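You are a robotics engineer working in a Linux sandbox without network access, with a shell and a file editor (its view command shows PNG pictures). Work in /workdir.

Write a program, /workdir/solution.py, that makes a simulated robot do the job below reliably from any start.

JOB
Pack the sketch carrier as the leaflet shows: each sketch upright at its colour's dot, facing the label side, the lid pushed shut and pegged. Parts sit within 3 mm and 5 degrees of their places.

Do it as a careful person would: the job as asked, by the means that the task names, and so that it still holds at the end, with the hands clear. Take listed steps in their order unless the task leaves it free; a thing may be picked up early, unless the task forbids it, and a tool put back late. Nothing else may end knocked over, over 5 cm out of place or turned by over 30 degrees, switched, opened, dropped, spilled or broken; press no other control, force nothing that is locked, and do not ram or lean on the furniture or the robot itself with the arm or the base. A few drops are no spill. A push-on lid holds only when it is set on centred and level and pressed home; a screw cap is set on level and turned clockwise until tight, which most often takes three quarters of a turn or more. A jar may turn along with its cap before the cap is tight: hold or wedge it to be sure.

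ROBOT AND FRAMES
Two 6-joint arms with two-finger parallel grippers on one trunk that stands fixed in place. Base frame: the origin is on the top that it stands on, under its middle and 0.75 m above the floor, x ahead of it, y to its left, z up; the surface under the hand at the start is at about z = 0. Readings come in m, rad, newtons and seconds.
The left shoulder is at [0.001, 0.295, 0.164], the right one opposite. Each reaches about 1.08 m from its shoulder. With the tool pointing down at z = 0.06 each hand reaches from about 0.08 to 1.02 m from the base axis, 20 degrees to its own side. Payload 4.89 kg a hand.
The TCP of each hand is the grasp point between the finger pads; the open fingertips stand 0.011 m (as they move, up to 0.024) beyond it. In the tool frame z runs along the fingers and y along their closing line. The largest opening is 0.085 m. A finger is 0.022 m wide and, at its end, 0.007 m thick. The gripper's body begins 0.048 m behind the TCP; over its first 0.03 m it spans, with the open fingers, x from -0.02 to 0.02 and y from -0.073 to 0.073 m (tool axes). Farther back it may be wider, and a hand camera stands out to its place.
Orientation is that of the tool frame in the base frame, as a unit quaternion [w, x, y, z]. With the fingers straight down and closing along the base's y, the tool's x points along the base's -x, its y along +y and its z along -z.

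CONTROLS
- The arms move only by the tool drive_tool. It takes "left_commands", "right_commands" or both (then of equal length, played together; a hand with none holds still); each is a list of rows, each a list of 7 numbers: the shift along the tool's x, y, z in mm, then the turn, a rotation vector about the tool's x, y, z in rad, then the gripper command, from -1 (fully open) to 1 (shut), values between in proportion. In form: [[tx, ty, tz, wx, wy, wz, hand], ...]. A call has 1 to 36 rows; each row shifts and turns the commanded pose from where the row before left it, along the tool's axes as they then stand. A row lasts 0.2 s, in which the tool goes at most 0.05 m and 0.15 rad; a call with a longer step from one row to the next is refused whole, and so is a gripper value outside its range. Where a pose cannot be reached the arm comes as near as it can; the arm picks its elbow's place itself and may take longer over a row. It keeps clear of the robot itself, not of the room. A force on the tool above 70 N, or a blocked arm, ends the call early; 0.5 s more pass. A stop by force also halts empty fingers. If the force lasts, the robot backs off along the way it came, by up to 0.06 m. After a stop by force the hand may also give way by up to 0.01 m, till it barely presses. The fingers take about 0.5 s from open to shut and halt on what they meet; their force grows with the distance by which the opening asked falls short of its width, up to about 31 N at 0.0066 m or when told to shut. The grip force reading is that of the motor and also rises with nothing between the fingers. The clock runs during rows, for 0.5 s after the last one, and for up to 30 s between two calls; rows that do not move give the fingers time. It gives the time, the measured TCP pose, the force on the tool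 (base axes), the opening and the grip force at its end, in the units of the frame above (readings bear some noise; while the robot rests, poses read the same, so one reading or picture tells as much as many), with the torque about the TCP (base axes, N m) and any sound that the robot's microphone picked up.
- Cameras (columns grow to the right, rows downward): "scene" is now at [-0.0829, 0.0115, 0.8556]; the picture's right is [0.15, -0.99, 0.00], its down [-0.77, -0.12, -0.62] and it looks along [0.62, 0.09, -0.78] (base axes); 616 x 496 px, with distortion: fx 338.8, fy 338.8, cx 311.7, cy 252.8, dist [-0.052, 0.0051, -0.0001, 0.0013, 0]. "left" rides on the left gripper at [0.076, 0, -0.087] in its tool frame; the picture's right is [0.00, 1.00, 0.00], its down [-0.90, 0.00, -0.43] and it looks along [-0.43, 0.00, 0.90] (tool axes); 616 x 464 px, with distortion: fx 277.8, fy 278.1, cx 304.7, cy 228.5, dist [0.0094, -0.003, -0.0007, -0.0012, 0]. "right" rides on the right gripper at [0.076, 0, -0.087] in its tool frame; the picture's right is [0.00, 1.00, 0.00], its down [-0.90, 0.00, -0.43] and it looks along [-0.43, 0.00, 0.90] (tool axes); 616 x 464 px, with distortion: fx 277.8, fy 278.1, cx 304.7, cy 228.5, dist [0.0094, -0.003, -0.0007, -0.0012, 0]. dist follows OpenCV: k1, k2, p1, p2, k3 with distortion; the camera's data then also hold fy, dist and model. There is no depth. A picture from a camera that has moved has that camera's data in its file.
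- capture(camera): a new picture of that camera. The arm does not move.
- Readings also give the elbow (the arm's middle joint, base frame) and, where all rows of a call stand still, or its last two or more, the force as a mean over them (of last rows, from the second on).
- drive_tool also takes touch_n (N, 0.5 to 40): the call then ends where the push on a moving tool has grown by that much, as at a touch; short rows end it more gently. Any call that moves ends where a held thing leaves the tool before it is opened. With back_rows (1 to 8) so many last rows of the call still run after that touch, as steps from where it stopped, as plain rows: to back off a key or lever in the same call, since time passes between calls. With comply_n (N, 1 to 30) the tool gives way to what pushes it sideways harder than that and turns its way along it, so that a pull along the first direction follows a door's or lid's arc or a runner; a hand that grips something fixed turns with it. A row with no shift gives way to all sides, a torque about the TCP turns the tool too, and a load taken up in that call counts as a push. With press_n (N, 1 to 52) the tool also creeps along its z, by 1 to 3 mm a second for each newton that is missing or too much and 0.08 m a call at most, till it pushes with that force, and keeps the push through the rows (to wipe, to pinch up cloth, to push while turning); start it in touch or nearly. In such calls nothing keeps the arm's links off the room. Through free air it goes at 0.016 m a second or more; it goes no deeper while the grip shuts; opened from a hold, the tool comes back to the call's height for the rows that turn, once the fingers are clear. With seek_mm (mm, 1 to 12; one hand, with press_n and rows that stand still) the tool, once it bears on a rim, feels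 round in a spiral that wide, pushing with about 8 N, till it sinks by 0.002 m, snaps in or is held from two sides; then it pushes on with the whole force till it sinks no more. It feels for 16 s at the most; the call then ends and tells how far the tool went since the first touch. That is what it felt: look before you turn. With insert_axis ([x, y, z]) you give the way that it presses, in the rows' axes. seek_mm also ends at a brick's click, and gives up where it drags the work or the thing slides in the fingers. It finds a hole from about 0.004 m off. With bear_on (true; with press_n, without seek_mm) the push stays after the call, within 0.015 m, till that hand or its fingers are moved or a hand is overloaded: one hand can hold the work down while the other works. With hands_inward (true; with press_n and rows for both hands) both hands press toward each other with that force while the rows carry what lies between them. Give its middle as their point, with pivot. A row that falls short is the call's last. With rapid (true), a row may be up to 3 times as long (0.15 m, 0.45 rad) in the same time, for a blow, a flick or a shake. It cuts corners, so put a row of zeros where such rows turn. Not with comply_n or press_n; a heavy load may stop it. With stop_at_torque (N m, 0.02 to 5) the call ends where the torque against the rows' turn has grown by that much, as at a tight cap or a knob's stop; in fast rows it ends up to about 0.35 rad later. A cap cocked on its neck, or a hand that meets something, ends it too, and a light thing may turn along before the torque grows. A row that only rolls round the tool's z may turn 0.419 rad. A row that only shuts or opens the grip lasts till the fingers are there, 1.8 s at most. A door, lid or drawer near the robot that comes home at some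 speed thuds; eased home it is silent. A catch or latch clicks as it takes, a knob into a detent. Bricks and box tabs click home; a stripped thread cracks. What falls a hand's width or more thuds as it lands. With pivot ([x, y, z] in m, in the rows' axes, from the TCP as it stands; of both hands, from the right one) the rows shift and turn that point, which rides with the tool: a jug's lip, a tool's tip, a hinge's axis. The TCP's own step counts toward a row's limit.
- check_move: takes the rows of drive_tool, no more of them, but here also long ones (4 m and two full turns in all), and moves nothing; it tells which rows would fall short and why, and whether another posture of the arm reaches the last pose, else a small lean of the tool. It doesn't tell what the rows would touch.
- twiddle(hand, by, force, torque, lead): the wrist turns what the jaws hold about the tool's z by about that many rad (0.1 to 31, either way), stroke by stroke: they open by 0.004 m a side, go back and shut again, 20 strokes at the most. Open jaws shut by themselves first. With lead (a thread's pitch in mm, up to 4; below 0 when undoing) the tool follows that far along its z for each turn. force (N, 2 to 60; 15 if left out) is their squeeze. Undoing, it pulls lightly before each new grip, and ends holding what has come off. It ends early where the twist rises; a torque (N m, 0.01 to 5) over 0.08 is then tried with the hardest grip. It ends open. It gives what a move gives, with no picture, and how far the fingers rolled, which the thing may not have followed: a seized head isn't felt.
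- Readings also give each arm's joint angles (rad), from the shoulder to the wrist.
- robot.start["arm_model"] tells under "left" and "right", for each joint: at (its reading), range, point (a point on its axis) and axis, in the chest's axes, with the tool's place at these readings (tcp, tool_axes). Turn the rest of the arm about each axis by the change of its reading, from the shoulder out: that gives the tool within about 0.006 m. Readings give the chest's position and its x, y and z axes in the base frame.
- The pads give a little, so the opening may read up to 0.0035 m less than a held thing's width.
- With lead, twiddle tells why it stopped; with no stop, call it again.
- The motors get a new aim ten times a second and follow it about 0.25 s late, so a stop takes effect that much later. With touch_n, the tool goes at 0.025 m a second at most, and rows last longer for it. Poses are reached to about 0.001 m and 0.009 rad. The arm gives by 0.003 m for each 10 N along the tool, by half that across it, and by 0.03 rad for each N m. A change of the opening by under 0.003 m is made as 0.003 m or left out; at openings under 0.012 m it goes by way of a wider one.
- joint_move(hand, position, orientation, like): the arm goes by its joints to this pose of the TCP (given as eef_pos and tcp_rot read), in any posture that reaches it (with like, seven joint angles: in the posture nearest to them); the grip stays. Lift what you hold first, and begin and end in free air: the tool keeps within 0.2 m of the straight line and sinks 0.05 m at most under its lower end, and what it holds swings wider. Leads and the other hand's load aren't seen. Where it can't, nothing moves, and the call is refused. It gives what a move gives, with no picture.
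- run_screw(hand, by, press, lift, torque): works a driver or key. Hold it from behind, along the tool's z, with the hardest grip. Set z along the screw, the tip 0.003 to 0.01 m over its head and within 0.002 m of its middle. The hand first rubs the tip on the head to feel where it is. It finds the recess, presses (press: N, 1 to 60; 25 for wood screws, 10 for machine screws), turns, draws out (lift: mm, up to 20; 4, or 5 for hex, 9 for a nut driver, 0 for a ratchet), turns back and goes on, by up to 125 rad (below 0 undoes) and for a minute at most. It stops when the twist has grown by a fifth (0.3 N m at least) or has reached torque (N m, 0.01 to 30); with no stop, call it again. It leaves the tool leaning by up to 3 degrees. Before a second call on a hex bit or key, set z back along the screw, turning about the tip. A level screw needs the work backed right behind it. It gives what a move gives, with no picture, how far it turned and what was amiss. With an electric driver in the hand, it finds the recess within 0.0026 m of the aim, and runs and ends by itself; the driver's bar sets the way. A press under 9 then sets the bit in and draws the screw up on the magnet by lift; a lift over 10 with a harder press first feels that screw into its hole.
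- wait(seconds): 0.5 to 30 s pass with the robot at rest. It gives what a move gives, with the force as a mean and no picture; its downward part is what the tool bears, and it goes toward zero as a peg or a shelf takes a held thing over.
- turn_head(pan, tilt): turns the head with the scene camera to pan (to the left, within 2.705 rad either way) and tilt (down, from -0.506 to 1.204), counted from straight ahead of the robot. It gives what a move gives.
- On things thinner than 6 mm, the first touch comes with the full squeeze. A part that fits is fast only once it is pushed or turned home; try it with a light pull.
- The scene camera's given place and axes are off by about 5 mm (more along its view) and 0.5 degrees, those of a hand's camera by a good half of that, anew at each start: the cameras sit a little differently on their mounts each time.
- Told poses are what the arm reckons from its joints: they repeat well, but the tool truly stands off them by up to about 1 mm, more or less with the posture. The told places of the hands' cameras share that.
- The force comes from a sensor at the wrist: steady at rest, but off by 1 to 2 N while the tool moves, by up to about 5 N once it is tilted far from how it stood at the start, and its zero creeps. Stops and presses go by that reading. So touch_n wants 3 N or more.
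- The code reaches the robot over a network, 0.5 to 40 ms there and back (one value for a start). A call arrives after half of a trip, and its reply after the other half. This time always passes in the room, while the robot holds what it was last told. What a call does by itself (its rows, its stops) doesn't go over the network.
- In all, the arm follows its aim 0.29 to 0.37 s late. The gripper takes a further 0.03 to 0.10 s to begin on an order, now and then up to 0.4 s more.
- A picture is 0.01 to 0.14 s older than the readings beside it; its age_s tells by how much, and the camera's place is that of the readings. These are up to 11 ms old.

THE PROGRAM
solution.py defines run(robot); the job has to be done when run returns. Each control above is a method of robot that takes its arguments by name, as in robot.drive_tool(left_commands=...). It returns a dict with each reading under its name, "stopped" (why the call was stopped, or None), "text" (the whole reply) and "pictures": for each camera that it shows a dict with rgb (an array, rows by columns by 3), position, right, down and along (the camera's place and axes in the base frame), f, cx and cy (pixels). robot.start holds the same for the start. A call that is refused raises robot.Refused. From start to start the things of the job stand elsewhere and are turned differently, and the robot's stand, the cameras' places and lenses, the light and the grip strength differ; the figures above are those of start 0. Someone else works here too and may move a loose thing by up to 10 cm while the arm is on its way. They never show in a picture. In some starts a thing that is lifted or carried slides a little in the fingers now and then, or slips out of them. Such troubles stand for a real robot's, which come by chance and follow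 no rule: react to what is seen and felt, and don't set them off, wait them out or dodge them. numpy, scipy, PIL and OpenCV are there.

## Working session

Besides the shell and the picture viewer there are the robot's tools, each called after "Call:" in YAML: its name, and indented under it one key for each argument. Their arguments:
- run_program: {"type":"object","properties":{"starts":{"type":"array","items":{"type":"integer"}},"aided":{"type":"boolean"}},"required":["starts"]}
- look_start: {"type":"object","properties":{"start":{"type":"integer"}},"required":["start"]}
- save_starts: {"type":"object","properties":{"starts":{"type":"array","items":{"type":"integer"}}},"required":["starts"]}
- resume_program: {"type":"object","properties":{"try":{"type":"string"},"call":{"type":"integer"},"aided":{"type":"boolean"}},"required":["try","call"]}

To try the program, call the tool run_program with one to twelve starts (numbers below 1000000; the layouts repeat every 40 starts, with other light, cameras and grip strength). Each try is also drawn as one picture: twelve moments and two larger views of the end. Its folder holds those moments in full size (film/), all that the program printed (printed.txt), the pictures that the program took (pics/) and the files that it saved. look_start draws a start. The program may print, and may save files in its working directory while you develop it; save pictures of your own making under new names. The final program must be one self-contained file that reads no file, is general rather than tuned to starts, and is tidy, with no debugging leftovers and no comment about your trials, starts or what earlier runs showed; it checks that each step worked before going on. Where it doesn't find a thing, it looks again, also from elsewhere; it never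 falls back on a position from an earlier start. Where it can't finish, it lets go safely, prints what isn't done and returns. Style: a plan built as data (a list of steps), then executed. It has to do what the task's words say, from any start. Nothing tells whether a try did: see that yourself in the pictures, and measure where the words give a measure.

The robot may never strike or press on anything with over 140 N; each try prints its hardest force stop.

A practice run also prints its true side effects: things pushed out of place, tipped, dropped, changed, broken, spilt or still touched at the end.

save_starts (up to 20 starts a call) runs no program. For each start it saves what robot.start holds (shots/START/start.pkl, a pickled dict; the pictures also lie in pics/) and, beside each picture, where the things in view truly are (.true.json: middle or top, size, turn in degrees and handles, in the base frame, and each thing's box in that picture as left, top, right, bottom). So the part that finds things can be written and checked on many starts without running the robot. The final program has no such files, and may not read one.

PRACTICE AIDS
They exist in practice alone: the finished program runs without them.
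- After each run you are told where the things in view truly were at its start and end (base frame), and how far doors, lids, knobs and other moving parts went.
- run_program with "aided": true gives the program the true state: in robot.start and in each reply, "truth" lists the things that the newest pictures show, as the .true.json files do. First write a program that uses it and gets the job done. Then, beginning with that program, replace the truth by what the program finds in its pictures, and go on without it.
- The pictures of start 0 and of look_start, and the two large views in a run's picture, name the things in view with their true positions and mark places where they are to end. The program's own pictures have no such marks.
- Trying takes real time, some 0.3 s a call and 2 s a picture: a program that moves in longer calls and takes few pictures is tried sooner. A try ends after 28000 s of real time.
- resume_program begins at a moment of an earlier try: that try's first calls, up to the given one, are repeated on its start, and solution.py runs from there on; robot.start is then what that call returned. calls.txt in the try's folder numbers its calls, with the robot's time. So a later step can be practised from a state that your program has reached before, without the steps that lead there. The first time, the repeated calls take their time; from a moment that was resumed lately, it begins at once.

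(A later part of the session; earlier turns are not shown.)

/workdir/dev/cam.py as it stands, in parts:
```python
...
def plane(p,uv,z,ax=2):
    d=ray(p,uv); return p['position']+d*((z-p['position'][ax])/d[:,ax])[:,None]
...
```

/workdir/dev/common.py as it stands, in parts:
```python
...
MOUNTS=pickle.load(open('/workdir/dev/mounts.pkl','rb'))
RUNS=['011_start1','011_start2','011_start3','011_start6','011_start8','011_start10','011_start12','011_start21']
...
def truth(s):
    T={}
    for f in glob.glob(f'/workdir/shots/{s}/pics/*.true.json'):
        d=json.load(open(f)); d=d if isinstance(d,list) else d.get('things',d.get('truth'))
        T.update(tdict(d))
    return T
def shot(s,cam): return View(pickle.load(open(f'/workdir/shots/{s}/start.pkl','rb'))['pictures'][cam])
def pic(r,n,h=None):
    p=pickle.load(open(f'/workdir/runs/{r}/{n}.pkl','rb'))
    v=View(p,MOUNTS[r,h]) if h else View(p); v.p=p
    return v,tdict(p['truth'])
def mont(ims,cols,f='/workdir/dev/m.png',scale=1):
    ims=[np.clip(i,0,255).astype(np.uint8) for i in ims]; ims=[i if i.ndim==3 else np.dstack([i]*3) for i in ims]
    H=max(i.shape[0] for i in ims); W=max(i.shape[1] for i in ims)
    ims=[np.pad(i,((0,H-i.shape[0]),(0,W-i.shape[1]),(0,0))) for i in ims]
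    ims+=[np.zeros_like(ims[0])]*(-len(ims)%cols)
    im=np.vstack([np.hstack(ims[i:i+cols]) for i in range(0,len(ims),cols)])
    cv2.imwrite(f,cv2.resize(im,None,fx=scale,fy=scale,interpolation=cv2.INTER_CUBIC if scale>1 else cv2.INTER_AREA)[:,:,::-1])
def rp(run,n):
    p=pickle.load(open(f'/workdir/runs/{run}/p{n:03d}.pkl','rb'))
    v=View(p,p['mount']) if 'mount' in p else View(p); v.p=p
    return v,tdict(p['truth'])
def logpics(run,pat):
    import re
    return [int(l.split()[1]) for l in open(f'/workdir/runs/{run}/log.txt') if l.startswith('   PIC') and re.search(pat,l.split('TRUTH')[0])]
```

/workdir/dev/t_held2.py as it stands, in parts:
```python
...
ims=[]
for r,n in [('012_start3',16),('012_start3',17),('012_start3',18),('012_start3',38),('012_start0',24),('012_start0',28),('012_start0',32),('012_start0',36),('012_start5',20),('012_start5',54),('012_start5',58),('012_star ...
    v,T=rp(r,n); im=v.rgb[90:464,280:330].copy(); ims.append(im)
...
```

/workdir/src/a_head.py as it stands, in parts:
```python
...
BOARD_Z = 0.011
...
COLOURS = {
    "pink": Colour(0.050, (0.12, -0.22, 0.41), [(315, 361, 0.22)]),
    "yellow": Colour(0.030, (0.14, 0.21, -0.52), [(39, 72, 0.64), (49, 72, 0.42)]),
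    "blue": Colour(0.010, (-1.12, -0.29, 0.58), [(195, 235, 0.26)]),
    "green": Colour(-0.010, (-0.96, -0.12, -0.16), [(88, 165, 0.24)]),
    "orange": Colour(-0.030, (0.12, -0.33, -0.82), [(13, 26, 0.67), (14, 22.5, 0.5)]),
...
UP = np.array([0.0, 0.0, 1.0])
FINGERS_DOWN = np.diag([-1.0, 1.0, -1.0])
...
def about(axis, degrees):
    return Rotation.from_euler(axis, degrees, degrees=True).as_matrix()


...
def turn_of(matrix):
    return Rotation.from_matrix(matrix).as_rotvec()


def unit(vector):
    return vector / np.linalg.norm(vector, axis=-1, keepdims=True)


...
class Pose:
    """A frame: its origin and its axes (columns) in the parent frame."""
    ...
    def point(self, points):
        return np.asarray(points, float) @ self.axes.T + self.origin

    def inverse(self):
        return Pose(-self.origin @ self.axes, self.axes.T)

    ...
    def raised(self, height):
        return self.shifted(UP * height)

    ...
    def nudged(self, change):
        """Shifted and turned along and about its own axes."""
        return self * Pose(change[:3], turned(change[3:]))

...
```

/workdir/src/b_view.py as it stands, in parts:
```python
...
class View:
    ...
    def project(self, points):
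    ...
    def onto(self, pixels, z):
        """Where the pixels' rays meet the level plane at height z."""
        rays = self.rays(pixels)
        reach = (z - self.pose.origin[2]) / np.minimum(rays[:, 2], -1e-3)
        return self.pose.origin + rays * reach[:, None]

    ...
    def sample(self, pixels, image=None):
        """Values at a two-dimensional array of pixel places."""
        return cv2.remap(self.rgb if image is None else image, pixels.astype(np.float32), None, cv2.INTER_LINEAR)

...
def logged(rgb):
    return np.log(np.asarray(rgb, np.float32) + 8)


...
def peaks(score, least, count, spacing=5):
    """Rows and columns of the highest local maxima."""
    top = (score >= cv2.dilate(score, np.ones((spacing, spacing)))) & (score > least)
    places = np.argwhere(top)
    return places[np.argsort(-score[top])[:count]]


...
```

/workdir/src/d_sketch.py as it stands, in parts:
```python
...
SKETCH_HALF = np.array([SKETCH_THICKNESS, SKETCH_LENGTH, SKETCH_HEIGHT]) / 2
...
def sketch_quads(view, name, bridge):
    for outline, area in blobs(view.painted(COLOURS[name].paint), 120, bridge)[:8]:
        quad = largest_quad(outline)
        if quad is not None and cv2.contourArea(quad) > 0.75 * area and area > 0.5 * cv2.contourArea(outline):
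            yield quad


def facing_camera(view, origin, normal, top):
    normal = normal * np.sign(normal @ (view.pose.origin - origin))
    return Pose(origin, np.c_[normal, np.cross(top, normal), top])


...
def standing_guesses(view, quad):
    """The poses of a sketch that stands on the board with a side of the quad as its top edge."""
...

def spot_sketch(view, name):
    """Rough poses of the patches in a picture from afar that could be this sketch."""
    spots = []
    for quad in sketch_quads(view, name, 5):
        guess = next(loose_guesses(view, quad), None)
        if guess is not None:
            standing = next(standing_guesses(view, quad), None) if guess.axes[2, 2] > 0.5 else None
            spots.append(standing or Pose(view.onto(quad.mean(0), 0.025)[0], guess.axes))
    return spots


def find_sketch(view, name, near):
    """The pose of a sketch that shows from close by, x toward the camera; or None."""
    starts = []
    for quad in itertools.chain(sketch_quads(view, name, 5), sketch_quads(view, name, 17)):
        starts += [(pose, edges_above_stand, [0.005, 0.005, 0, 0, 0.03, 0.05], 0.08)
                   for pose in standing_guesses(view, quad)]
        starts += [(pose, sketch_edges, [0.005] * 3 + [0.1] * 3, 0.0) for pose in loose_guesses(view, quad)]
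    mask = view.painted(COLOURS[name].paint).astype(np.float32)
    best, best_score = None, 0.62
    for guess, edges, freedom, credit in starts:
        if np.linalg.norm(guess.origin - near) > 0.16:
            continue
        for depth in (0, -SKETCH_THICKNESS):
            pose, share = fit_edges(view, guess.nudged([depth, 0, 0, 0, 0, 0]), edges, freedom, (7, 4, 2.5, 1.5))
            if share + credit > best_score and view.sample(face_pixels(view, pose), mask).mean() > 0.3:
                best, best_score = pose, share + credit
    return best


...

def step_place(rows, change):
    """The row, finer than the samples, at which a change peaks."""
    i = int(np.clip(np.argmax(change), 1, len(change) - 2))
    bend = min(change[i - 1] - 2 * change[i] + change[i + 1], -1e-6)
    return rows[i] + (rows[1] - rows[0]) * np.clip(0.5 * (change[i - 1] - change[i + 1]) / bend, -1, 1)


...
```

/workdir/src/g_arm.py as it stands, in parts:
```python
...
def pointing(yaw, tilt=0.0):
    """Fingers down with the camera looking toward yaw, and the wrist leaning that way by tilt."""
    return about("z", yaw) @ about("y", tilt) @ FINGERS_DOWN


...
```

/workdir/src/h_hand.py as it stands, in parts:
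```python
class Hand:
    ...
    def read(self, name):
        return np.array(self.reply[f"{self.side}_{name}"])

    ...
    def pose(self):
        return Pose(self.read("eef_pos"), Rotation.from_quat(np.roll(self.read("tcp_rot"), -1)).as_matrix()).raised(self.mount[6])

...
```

```bash
cd /workdir; python3 - <<'E'
import re
s=open('src/d_sketch.py').read()
i=s.index('def step_place(')
s=s[:i]+'''def strip_steps(view, pixel, half_width, kind):
    """Rows near a pixel where a strip down the picture begins (1), ends (-1) or changes (0), and how clearly."""
    rows = np.arange(-32, 32.1, 0.25)
    places = np.stack(np.meshgrid(pixel[0] + np.arange(-12, 12.1, 0.5), pixel[1] + rows), -1)
    image = cv2.GaussianBlur(logged(view.sample(places)), (0, 0), sigmaX=1, sigmaY=2)
    middle, *sides = (image[:, 17 + aside:32 + aside] for aside in (0, -2 * half_width, 2 * half_width))
    if kind == 0:
        change = np.linalg.norm(middle[12:] - middle[:-12], axis=2) - np.minimum(*(np.linalg.norm(side[12:] - side[:-12], axis=2) for side in sides))
    else:
        shows = np.minimum(*(np.linalg.norm(middle - side, axis=2) for side in sides))
        change = kind * (shows[12:] - shows[:-12]) - np.minimum(shows[12:], shows[:-12]) / 2
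    change = change.max(1, keepdims=True)
    return [(pixel[1] + rows[row + 6], change[row, 0]) for row, _ in peaks(change, 0.03, 4, 15)]


def held_sketch(view, expected):
    """The pose of a sketch between the fingers, which may have slid or turned in its own plane.

    The hand's camera looks along it; three of its corners show as steps in a strip down the picture.
    """
    side = np.sign(expected.inverse().point(view.pose.origin)[1])
    corners = SKETCH_HALF * [[0, side, -1], [0, side, 1], [0, -side, 1]]
    pixels = view.project(expected.point(corners))
    at_grip = Pose([0, 0, SKETCH_HALF[2] - 0.008])

    def moved(values):
        return expected * at_grip.nudged(np.r_[0, values * [0.0015, 0.004, 0.012], 0, 0]) * at_grip.inverse()

    slopes = np.array([view.project(moved(values).point(corners))[:, 1] - pixels[:, 1] for values in np.eye(3)]).T
    steps = [strip_steps(view, *corner) + [(np.nan, 0.0)] for corner in zip(pixels, (4, 7, 4), (1, 0, -1))]
    fits = []
    for choice in itertools.product(*steps):
        rows, clearness = np.array(choice).T
        seen = np.isfinite(rows)
        terms, wanted = np.r_[slopes[seen] / 0.6, np.eye(3)], np.r_[(rows - pixels[:, 1])[seen] / 0.6, np.zeros(3)]
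        values = np.linalg.lstsq(terms, wanted, rcond=None)[0]
        fits.append((np.sum(4 * np.tanh(clearness / 0.15)) - np.log1p((terms @ values - wanted) ** 2).sum(), values))
    return moved(max(fits, key=lambda fit: fit[0])[1])
'''
open('src/d_sketch.py','w').write(s)
E
cd dev; cat > t_held3.py <<'E'
from common import *
GRIP=Pose([0,0,0.05],pointing(-90))
L=[('012_start3',n,'pink') for n in (16,17,18,19)]+[('012_start3',23,'yellow'),('012_start3',38,'blue')]+[('012_start0',n,c) for n,c in zip((16,20,24,28,32,36),COLOURS)]+[('012_start5',n,c) for n,c in zip((16,20,54,58,62,67),COLOURS)]
def rep(tag,v,e,t):
    side=np.sign(e.inverse().point(v.pose.origin)[1])
    c=SKETCH_HALF*[[0,side,-1],[0,side,1],[0,-side,1]]; px=v.project(e.point(c))
    st=[strip_steps(v,*k) for k in zip(px,(4,7,4),(1,0,-1))]
    p=held_sketch(v,e); d=e.inverse()*p
    print(tag.ljust(22),'d',d.origin[1:]*1000,'%.1f'%np.degrees(turn_of(d.axes))[0],'err',(p.origin-t['centre'])[1:]*1000,t['tilt'],'|',' / '.join(' '.join(f'{r-q[1]:.1f}:{c:.2f}' for r,c in s[:3]) for s,q in zip(st,px)))
for r,n,c in L:
    v,T=rp(r,n); rep(f'{r} {c}',v,Pose(*v.p['tcp'])*GRIP.inverse(),T[c])
for r in RUNS:
    for i,n in enumerate(COLOURS):
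        h=('right','left')[i%2]; v,T=pic(r,n+'_c',h)
        if n not in T: continue
        q=v.p['rot']; tcp=Pose(v.p['tcp'],Rotation.from_quat(q[1:]+q[:1]).as_matrix()).raised(MOUNTS[r,h][6])
        rep(f'{r} {n}',v,tcp*Pose([0,0,0.053],(about('z',-90)@FINGERS_DOWN).T),T[n])
E
python3 t_held3.py
```

```text
012_start3 pink        d [-1.12  0.22] -0.1 err [0.45 0.61] 0 | -19.8:0.39 2.2:0.28 28.8:0.26 / -23.0:0.65 3.5:0.62 29.8:0.36 / 2.0:0.27 -13.0:0.15 -18.8:0.08
012_start3 pink        d [-1.71 -0.13] -1.0 err [-0.7  -0.13] 4 | 26.8:0.25 -25.0:0.09 4.5:0.08 / 2.5:0.58 -2.0:0.20 23.0:0.13 / 3.0:0.18 -11.2:0.13 30.2:0.13
012_start3 pink        d [-1.06  0.5 ] -0.3 err [0.76 0.18] 0 | 2.5:0.38 -17.5:0.27 28.0:0.17 / 2.8:0.71 -22.5:0.60 30.0:0.33 / 2.8:0.27 -23.5:0.05 -16.2:0.05
012_start3 pink        d [-1.14  0.46] -0.8 err [0.11 0.19] 6 | 26.8:0.15 3.2:0.11 -16.5:0.04 / 1.5:0.52 -3.0:0.23 -22.5:0.18 / 21.5:0.17 18.5:0.17 3.2:0.13
012_start3 yellow      d [-0.99  0.36] -0.3 err [-1.54  0.84] 0 | -17.8:0.65 22.5:0.33 2.2:0.18 / 2.5:1.08 -30.2:0.32 -18.0:0.24 / 30.5:0.67 2.2:0.24 -1.2:0.11
012_start3 blue        d [-0.33  0.97] 0.3 err [0.16 1.06] 0 | -24.0:0.33 27.5:0.32 0.2:0.28 / 2.8:1.04 -24.2:0.42 30.0:0.20 / 2.0:0.67 -21.0:0.29 -14.8:0.23
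012_start0 pink        d [-0.79  0.14] -0.2 err [0.17 0.36] 0 | 1.8:0.39 -20.5:0.20 -12.2:0.07 / -20.0:0.61 2.0:0.61 30.2:0.14 / 1.5:0.24 30.5:0.23 -30.5:0.07
012_start0 yellow      d [0.26 4.26] 1.8 err [ -2.   -12.37] 1 | -21.0:0.52 -2.5:0.12 -10.2:0.08 / 7.5:0.73 -27.2:0.22 21.8:0.14 / -23.5:0.04 30.5:0.03
012_start0 blue        d [-0.22  1.02] 0.0 err [-0.11  0.93] 0 | 0.5:0.30 -19.0:0.29 22.3:0.22 / 1.2:0.99 -20.5:0.53 29.0:0.12 / 30.5:0.39 -29.5:0.39 2.2:0.33
012_start0 green       d [-1.65  0.  ] -0.4 err [0.08 0.37] 0 | 29.2:0.50 -20.2:0.43 3.5:0.14 / 4.0:1.10 26.5:0.46 -23.0:0.36 / 2.5:0.27 -16.8:0.17 -8.0:0.13
012_start0 orange      d [-0.39  0.82] -0.1 err [-0.05  0.04] 0 | -30.0:0.30 -18.0:0.18 1.0:0.18 / 1.2:1.02 -21.0:0.69 30.5:0.17 / 2.2:0.39 30.5:0.33
012_start0 purple      d [-0.18  0.59] 0.1 err [0.72 0.26] 0 | -30.5:0.32 -19.5:0.27 0.2:0.18 / 1.2:0.89 -25.2:0.31 26.5:0.21 / 1.2:0.31 -28.5:0.07 8.5:0.04
012_start5 pink        d [0.08 0.78] 0.6 err [-0.02  1.26] 0 | -1.0:0.72 -18.5:0.31 20.7:0.22 / -28.8:1.02 -19.0:0.98 2.0:0.75 / 20.8:1.04 0.8:0.10 6.0:0.06
012_start5 yellow      d [0.95 0.53] 0.1 err [0.49 0.5 ] 0 | -20.8:0.30 23.2:0.27 26.8:0.23 / -2.5:0.86 -27.8:0.41 25.5:0.37 / -0.2:0.10 -30.2:0.08 -18.0:0.07
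012_start5 blue        d [0.12 1.36] -0.0 err [-0.08  0.34] 0 | 0.0:0.58 18.8:0.46 -17.0:0.34 / 0.0:0.90 -18.2:0.79 -27.5:0.65 / 20.5:1.04 2.5:0.25 30.5:0.09
012_start5 green       d [0.76 0.16] 0.1 err [0.97 0.73] 0 | 23.7:0.61 -21.5:0.19 -1.5:0.13 / -2.0:1.38 24.8:0.64 -26.8:0.24 / -0.8:0.23 -29.0:0.22 -19.0:0.10
012_start5 orange      d [0.48 0.47] 0.3 err [-0.18  0.55] 0 | 17.7:0.44 -1.2:0.43 -17.2:0.38 / -0.5:0.97 -19.5:0.69 -14.0:0.34 / 21.0:1.05 0.0:0.22 29.8:0.08
012_start5 purple      d [-0.24  0.02] 0.3 err [0.67 0.59] 0 | 0.0:0.45 27.8:0.37 -21.2:0.23 / 1.8:1.00 -26.0:0.57 29.2:0.25 / 0.0:0.27 -28.8:0.13 -19.0:0.09
011_start1 pink        d [-0.52 -0.59] 0.1 err [0.38 0.46] 0 | 0.8:0.93 -21.5:0.15 11.7:0.13 / 1.5:0.63 -24.0:0.46 -21.0:0.45 / 30.5:1.01 -26.2:0.52 -0.5:0.19
011_start1 yellow      d [ 0.36 -0.35] -0.1 err [0.38 0.35] 0 | -0.5:0.76 20.2:0.21 -13.5:0.16 / -23.0:0.94 -1.8:0.79 -16.5:0.52 / -1.0:0.24 -23.5:0.17 15.8:0.05
011_start1 blue        d [6.11 0.89] 0.2 err [228.83 128.23] 3 | 0.2:0.55 -22.0:0.44 -10.8:0.34 / -23.0:0.97 -30.5:0.68 -18.2:0.31 / 30.5:1.40 -6.0:1.30 -16.0:1.23
011_start1 green       d [ 0.62 -3.79] -0.4 err [1.12 1.31] 1 | -24.5:0.45 18.0:0.39 -1.0:0.38 / -18.0:1.05 -24.5:0.96 -5.2:0.96 / -7.8:0.18 -25.5:0.11 26.0:0.05
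011_start1 orange      d [-0.   -1.29] -0.1 err [-0.56  0.36] 0 | 0.0:0.68 -22.8:0.39 22.8:0.34 / -1.0:1.08 -24.2:0.86 -9.8:0.23 / 30.5:1.09 -2.2:0.39 -20.5:0.07
011_start1 purple      d [ 0.52 -2.61] 0.0 err [1.04 1.19] 0 | -1.2:0.43 -24.2:0.32 -11.8:0.23 / -3.0:0.89 -23.5:0.55 -30.5:0.36 / -5.8:0.21 29.2:0.08 18.8:0.05
011_start2 pink        d [ 0.   -0.54] -0.1 err [-0.27  1.73] 0 | 0.0:0.68 -22.5:0.15 24.5:0.14 / -0.5:0.57 -24.8:0.52 -17.8:0.23 / -8.8:0.10 -1.0:0.07 3.5:0.07
011_start2 yellow      d [ 0.91 -0.12] -0.1 err [0.64 0.86] 0 | -1.5:0.61 22.5:0.46 6.5:0.22 / -3.2:1.11 -28.0:1.08 -22.5:0.73 / -1.2:0.10 23.5:0.05 14.8:0.03
011_start2 blue        d [-0.71 -0.5 ] 0.1 err [-0.43  0.37] 1 | -21.0:0.41 1.0:0.40 -11.2:0.24 / -17.0:0.89 2.5:0.64 -24.5:0.50 / -0.2:0.32 -7.5:0.07 29.8:0.05
011_start2 green       d [1.25 0.78] 0.6 err [1.28 1.06] 0 | -3.0:0.40 23.5:0.38 -24.8:0.36 / -1.5:1.11 -27.8:0.84 -21.5:0.53 / -0.8:0.21 -22.2:0.06 27.5:0.04
011_start2 orange      d [ 0.4  -0.45] 0.3 err [-0.29  1.02] 0 | 2.0:0.43 -21.5:0.33 -11.0:0.25 / -22.8:0.67 -0.5:0.66 -30.5:0.27 / -1.8:0.32 16.8:0.12 -9.2:0.10
011_start2 purple      d [ 0.3  -0.47] -0.2 err [-0.47  0.52] 0 | -0.2:0.63 -23.2:0.45 -11.5:0.28 / -2.0:0.95 -25.8:0.54 -18.8:0.29 / -1.0:0.19 -23.5:0.08 -28.8:0.05
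011_start3 pink        d [ 0.13 -2.16] -0.4 err [-0.37 -0.07] 0 | 0.0:0.95 -22.8:0.13 -11.0:0.11 / -23.2:1.09 -2.8:0.68 -16.0:0.54 / -4.0:0.33 -7.2:0.16
011_start3 yellow      d [-0.95  0.8 ] 0.2 err [-0.8   1.99] 1 | 1.5:0.84 22.8:0.47 -22.0:0.15 / 4.0:0.98 -18.5:0.95 -12.2:0.83 / 2.5:0.19 -23.8:0.06 -4.0:0.04
011_start3 blue        d [ 0.24 -1.02] -0.0 err [-0.06  1.18] 0 | -0.5:0.72 -23.0:0.46 -11.8:0.35 / -1.5:0.93 -16.5:0.76 -24.0:0.75 / -2.2:0.70 -7.2:0.26 -15.5:0.18
011_start3 green       d [-1.26  0.28] 0.3 err [-0.58  1.55] 0 | 1.8:0.98 24.2:0.48 -21.0:0.38 / 5.2:1.28 -17.8:1.19 -11.8:1.00 / 1.8:0.34 -2.0:0.12 -12.2:0.09
011_start3 orange      d [ 0.46 -1.16] 0.4 err [0.81 0.94] 0 | -1.5:0.72 23.5:0.45 -25.2:0.39 / -26.2:1.13 -1.0:1.08 -19.5:0.97 / -3.2:0.56 14.8:0.29 -14.8:0.27
011_start3 purple      d [-1.5   0.59] -0.0 err [-1.    0.57] 0 | 2.8:0.72 -20.2:0.42 -8.5:0.38 / 5.0:1.13 -25.2:0.79 -16.5:0.67 / 3.0:0.36 25.5:0.15 -1.0:0.11
011_start6 pink        d [-0.   -1.62] -0.1 err [-0.55  0.38] 0 | 0.0:0.80 18.0:0.27 -10.5:0.11 / -1.0:0.72 -18.5:0.71 -10.8:0.59 / -3.0:0.57 -12.2:0.18 -9.0:0.08
011_start6 yellow      d [-0.36  0.39] -0.0 err [-0.44  0.66] 0 | 0.8:0.83 18.2:0.37 -21.5:0.15 / 1.2:0.88 -16.5:0.83 -10.0:0.76 / 1.2:0.30 -19.2:0.04
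011_start6 blue        d [ 0.39 -1.45] 0.4 err [0.64 1.55] 0 | -1.5:0.93 17.2:0.55 -23.8:0.46 / -19.2:1.04 -0.5:0.90 -28.8:0.81 / -3.8:0.83 -11.0:0.25 -26.0:0.08
011_start6 green       d [0.26 0.87] 0.6 err [-0.01  1.05] 0 | -21.2:0.33 -23.2:0.31 18.5:0.30 / 1.2:0.95 -26.2:0.69 -16.8:0.57 / 0.8:0.56 -22.8:0.31 -26.2:0.11
011_start6 orange      d [ 0.09 -2.32] -0.1 err [-0.51  0.28] 0 | -0.2:0.61 16.3:0.53 -20.5:0.31 / -1.5:1.00 -18.0:0.61 -27.8:0.49 / -4.5:0.86 -10.5:0.27 -17.8:0.22
011_start6 purple      d [-0.4  0.3] 0.3 err [-0.62  0.38] 0 | 3.5:0.35 19.8:0.29 0.2:0.29 / 2.5:0.97 -22.8:0.63 -13.5:0.57 / 0.8:0.54 -21.2:0.27 -3.8:0.10
011_start8 pink        d [ 0.17 -1.33] -0.1 err [0.04 1.36] 0 | -0.2:0.78 7.0:0.28 -23.0:0.17 / -1.5:0.65 -13.5:0.57 -20.2:0.45 / 24.8:1.14 -12.8:0.16 -18.5:0.13
011_start8 yellow      d [-1.   -1.08] -0.2 err [-1.14  0.28] 0 | 2.0:0.66 21.3:0.23 -18.5:0.18 / -17.5:0.78 2.0:0.67 -10.2:0.49 / -0.5:0.08 -21.5:0.07 -10.5:0.05
011_start8 blue        d [-0.53 -1.6 ] -0.0 err [-0.13  0.8 ] 0 | 0.8:0.63 -21.2:0.48 -10.0:0.34 / -27.0:0.92 1.0:0.71 -18.5:0.52 / 24.8:1.08 -2.2:0.31 -13.0:0.28
011_start8 green       d [-0.34  1.03] 0.3 err [-0.39  1.39] 0 | 0.2:0.66 22.2:0.42 -22.5:0.39 / 2.5:0.91 -19.8:0.91 -28.8:0.73 / 2.0:0.24 -9.0:0.21 -20.5:0.19
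011_start8 orange      d [ 0.12 -1.76] -0.1 err [-0.25  0.23] 0 | -0.2:0.63 -22.8:0.42 -11.2:0.23 / -1.5:0.97 -20.2:0.68 -29.2:0.65 / 24.5:1.14 -3.2:0.30 -14.0:0.30
011_start8 purple      d [-0.93 -0.09] 0.3 err [-0.98  0.97] 0 | 1.2:0.58 -22.0:0.42 -10.2:0.30 / 3.8:0.91 -26.5:0.74 -18.0:0.60 / 0.8:0.21 -21.8:0.13 -12.2:0.06
011_start10 pink       d [-1.07  0.05] -0.1 err [-0.97  1.58] 0 | 2.0:0.85 -20.8:0.18 -8.8:0.10 / 3.2:0.63 -20.2:0.58 -28.0:0.34 / -23.2:0.15 28.8:0.10 9.5:0.09
011_start10 yellow     d [ 5.76 -0.7 ] 0.1 err [-348.54  169.25] 102 | 2.5:0.49 -19.8:0.19 -10.5:0.16 / -19.0:0.85 -28.0:0.41 -14.2:0.24 / -18.2:0.93 -5.5:0.78 -8.8:0.74
011_start10 blue       d [-0.99 -0.34] 0.3 err [-0.79  1.29] 0 | 1.2:0.71 -21.2:0.48 -10.2:0.29 / -30.0:0.90 -21.5:0.78 4.0:0.67 / 0.2:0.32 -24.0:0.25 14.8:0.05
011_start10 green      d [-0.46 -3.42] 0.2 err [-7.2  -4.27] 12 | -24.2:0.65 13.0:0.08 19.7:0.07 / 19.8:0.73 13.0:0.17 15.2:0.16 / -25.5:1.02 -17.2:0.20 -6.2:0.16
011_start10 orange     d [-0.54  6.28] -0.2 err [-0.84  7.41] 0 | 2.0:0.35 26.5:0.13 -29.2:0.07 / 4.2:0.62 -20.2:0.37 -2.5:0.15 / 12.8:0.55 15.2:0.54 28.8:0.36
011_start10 purple     d [-1.6  0.3] 0.1 err [-0.1   0.65] 0 | 2.8:0.78 -22.0:0.43 -9.8:0.32 / -20.0:1.05 -28.8:0.77 5.8:0.66 / 18.8:0.48 14.2:0.47 2.5:0.27
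011_start12 pink       d [ 0.35 -2.27] -0.9 err [-0.39 -0.67] 0 | 0.5:0.51 14.8:0.26 -22.0:0.14 / -11.2:0.90 -19.0:0.70 -8.2:0.68 / -4.0:0.12 25.2:0.08 4.5:0.07
011_start12 yellow     d [-0.55  0.3 ] 0.0 err [-0.38  0.93] 0 | -1.0:0.57 1.0:0.54 25.5:0.26 / -25.0:1.14 2.0:1.02 -22.0:0.88 / 1.2:0.17 -4.0:0.11 29.2:0.06
011_start12 blue       d [ 0.69 -0.87] 0.1 err [0.24 0.93] 0 | -1.5:0.84 -24.8:0.50 -12.2:0.40 / -13.0:1.18 -29.5:0.97 -20.5:0.91 / -2.8:0.32 27.2:0.04
011_start12 green      d [-0.54  0.23] 0.3 err [-0.14  1.06] 0 | 0.5:0.59 -23.2:0.39 26.3:0.33 / 3.0:1.12 -23.8:0.99 -17.8:0.24 / 0.8:0.37 -13.0:0.30 -4.2:0.26
011_start12 orange     d [ 0.06 -1.52] 0.3 err [0.43 0.68] 0 | -0.8:0.80 -24.8:0.39 18.0:0.36 / -11.8:1.13 -19.2:0.95 0.2:0.83 / -3.5:0.28 -16.5:0.04
011_start12 purple     d [-0.55 -0.42] 0.1 err [-0.05  0.42] 0 | 0.8:0.92 -22.0:0.38 -9.8:0.31 / -22.5:0.98 2.0:0.84 -30.5:0.69 / -0.2:0.32 -12.2:0.21 -4.8:0.15
011_start21 pink       d [ 0.01 -0.06] 0.3 err [0.71 1.13] 0 | -0.5:0.78 -23.2:0.14 8.0:0.11 / -24.8:1.18 -19.0:0.68 1.0:0.41 / -0.5:0.11 -29.2:0.09 3.2:0.08
011_start21 yellow     d [ 0.6  -0.06] 0.1 err [0.72 1.26] 0 | -1.2:0.77 -22.8:0.17 23.2:0.17 / -25.8:0.74 -1.5:0.70 -19.2:0.30 / -1.0:0.12 15.5:0.06 27.2:0.06
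011_start21 blue       d [ 0.1  -0.47] 0.2 err [0.6  1.02] 0 | -0.5:0.78 -24.0:0.39 -12.5:0.28 / -25.5:0.92 0.0:0.65 -19.5:0.61 / -1.2:0.37 -23.0:0.36 -30.2:0.10
011_start21 green      d [0.6  0.94] 0.7 err [0.66 1.66] 0 | -2.0:0.63 -25.0:0.42 -13.5:0.24 / -27.2:0.91 1.0:0.81 -24.0:0.47 / 0.2:0.19 -8.2:0.11 -11.5:0.07
011_start21 orange     d [ 0.83 -7.  ] 0.1 err [-0.37  1.59] 0 | 1.2:0.45 -2.5:0.39 -21.2:0.28 / -23.8:0.96 -6.2:0.56 -16.8:0.33 / -14.8:0.25 -22.8:0.08 18.5:0.08
011_start21 purple     d [-0.18  0.04] 0.0 err [-0.53  0.66] 0 | 0.2:0.82 -22.2:0.38 -10.5:0.34 / 0.8:0.86 -23.5:0.77 -30.5:0.33 / 0.2:0.19 18.0:0.18 30.2:0.10
```

```bash
cd /workdir; python3 - <<'E'
def sub(f,a,b):
    s=open(f).read(); assert s.count(a)==1,(f,a,s.count(a)); open(f,'w').write(s.replace(a,b))
def between(f,a,b,new):
    s=open(f).read(); i=s.index(a); j=s.index(b,i) if b else len(s); open(f,'w').write(s[:i]+new+s[j:])
d='src/d_sketch.py'
sub(d,"120, bridge)[:8]:","120, bridge)[:30]:")
between(d,"def spot_sketch(","def find_sketch(",'''def lying_guesses(view, quad):
    """The poses of a sketch that lies on the board with a side of the quad as a long edge."""
    corners = view.onto(quad, BOARD_Z)
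    for first in (0, 1):
        along = unit(corners[first] - corners[first + 1] + corners[first - 1] - corners[first - 2])
        yield facing_camera(view, corners.mean(0), UP, np.cross(along, UP))


def corner_miss(view, quad, sketch):
    """How far a sketch's corners would show from the quad's, as a share of the quad's size."""
    corners = view.project(sketch.point(SKETCH_HALF * [[0, y, z] for y in (-1, 1) for z in (-1, 1)]))
    return np.linalg.norm(corners[:, None] - quad, axis=2).min(1).mean() / (cv2.arcLength(quad, True) / 4)


def spot_sketch(view, name):
    """Rough places of the patches in a picture from afar that could be this sketch, the likeliest first."""
    spots = []
    for quad in sketch_quads(view, name, 5):
        guesses = [*standing_guesses(view, quad), *lying_guesses(view, quad)]
        spots.append(min(((corner_miss(view, quad, guess), guess.origin) for guess in guesses), key=lambda spot: spot[0]))
    return [place for miss, place in sorted(spots, key=lambda spot: spot[0]) if miss < 0.3]


''')
E
cd dev; cat > t_sk3.py <<'E'
from common import *
bad=0; errs=[]
sets=[(f's{s}',shot(s,'scene'),truth(s),list(COLOURS)) for s in range(40) if os.path.exists(f'/workdir/shots/{s}/start.pkl')]
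for r in ('012_start0','012_start3','012_start5'):
    for n in logpics(r,'scene'):
        v,T=rp(r,n); sets.append((f'{r}:{n}',v,T,[c for c in COLOURS if c in T and T[c]['centre'][2]<0.058]))
for tag,v,T,names in sets:
    out=[]
    for c in names:
        if c not in T: continue
        sp=[p for p in spot_sketch(v,c) if np.linalg.norm(p-T['carrier']['centre'])<0.55]
        e=[np.linalg.norm((p-T[c]['centre'])[:2])*1000 for p in sp]
        if e and e[0]<25: errs.append(e[0])
        else: out.append(f'{c}:{np.round(e)}')
    if out: print(tag,out)
print(len(errs),np.percentile(errs,[50,90,100]))
E
python3 t_sk3.py
```

```text
s7 ['yellow:[]', 'green:[]', 'purple:[]']
s8 ['pink:[]']
s11 ['pink:[53.]', 'green:[28.]', 'purple:[27.]']
s13 ['orange:[57.]']
s15 ['green:[27.]']
s22 ['purple:[25.]']
s33 ['purple:[57.]']
s38 ['yellow:[26.]', 'green:[28.]', 'purple:[30.]']
012_start3:25 ['green:[53.]', 'orange:[25.]']Traceback (most recent call last):
  File "/workdir/dev/t_sk3.py", line 11, in <module>
    sp=[p for p in spot_sketch(v,c) if np.linalg.norm(p-T['carrier']['centre'])<0.55]
                                                        ~^^^^^^^^^^^
KeyError: 'carrier'
```

```bash
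cd /workdir/dev; sed -i "s/T\['carrier'\]\['centre'\]/np.array([0.55,0,0])/; s/e\[0\]<25/e[0]<35/" t_sk3.py; python3 t_sk3.py; python3 - <<'E'
from common import *
ims=[]
for s in (7,8,11,13,33,38):
    v=shot(s,'scene'); T=truth(s); c=v.project(np.array(T['carrier']['centre'])).astype(int)
    ims.append(v.rgb[max(c[1]-90,0):c[1]+70,max(c[0]-170,0):c[0]+150])
mont(ims,3,scale=1.8)
E
```

```text
s7 ['yellow:[]', 'green:[]', 'purple:[]']
s8 ['pink:[]']
s11 ['pink:[53.]']
s13 ['orange:[57.]']
s33 ['purple:[57.]']
012_start3:25 ['green:[53.]']
329 [13.29 23.26 30.18]
```

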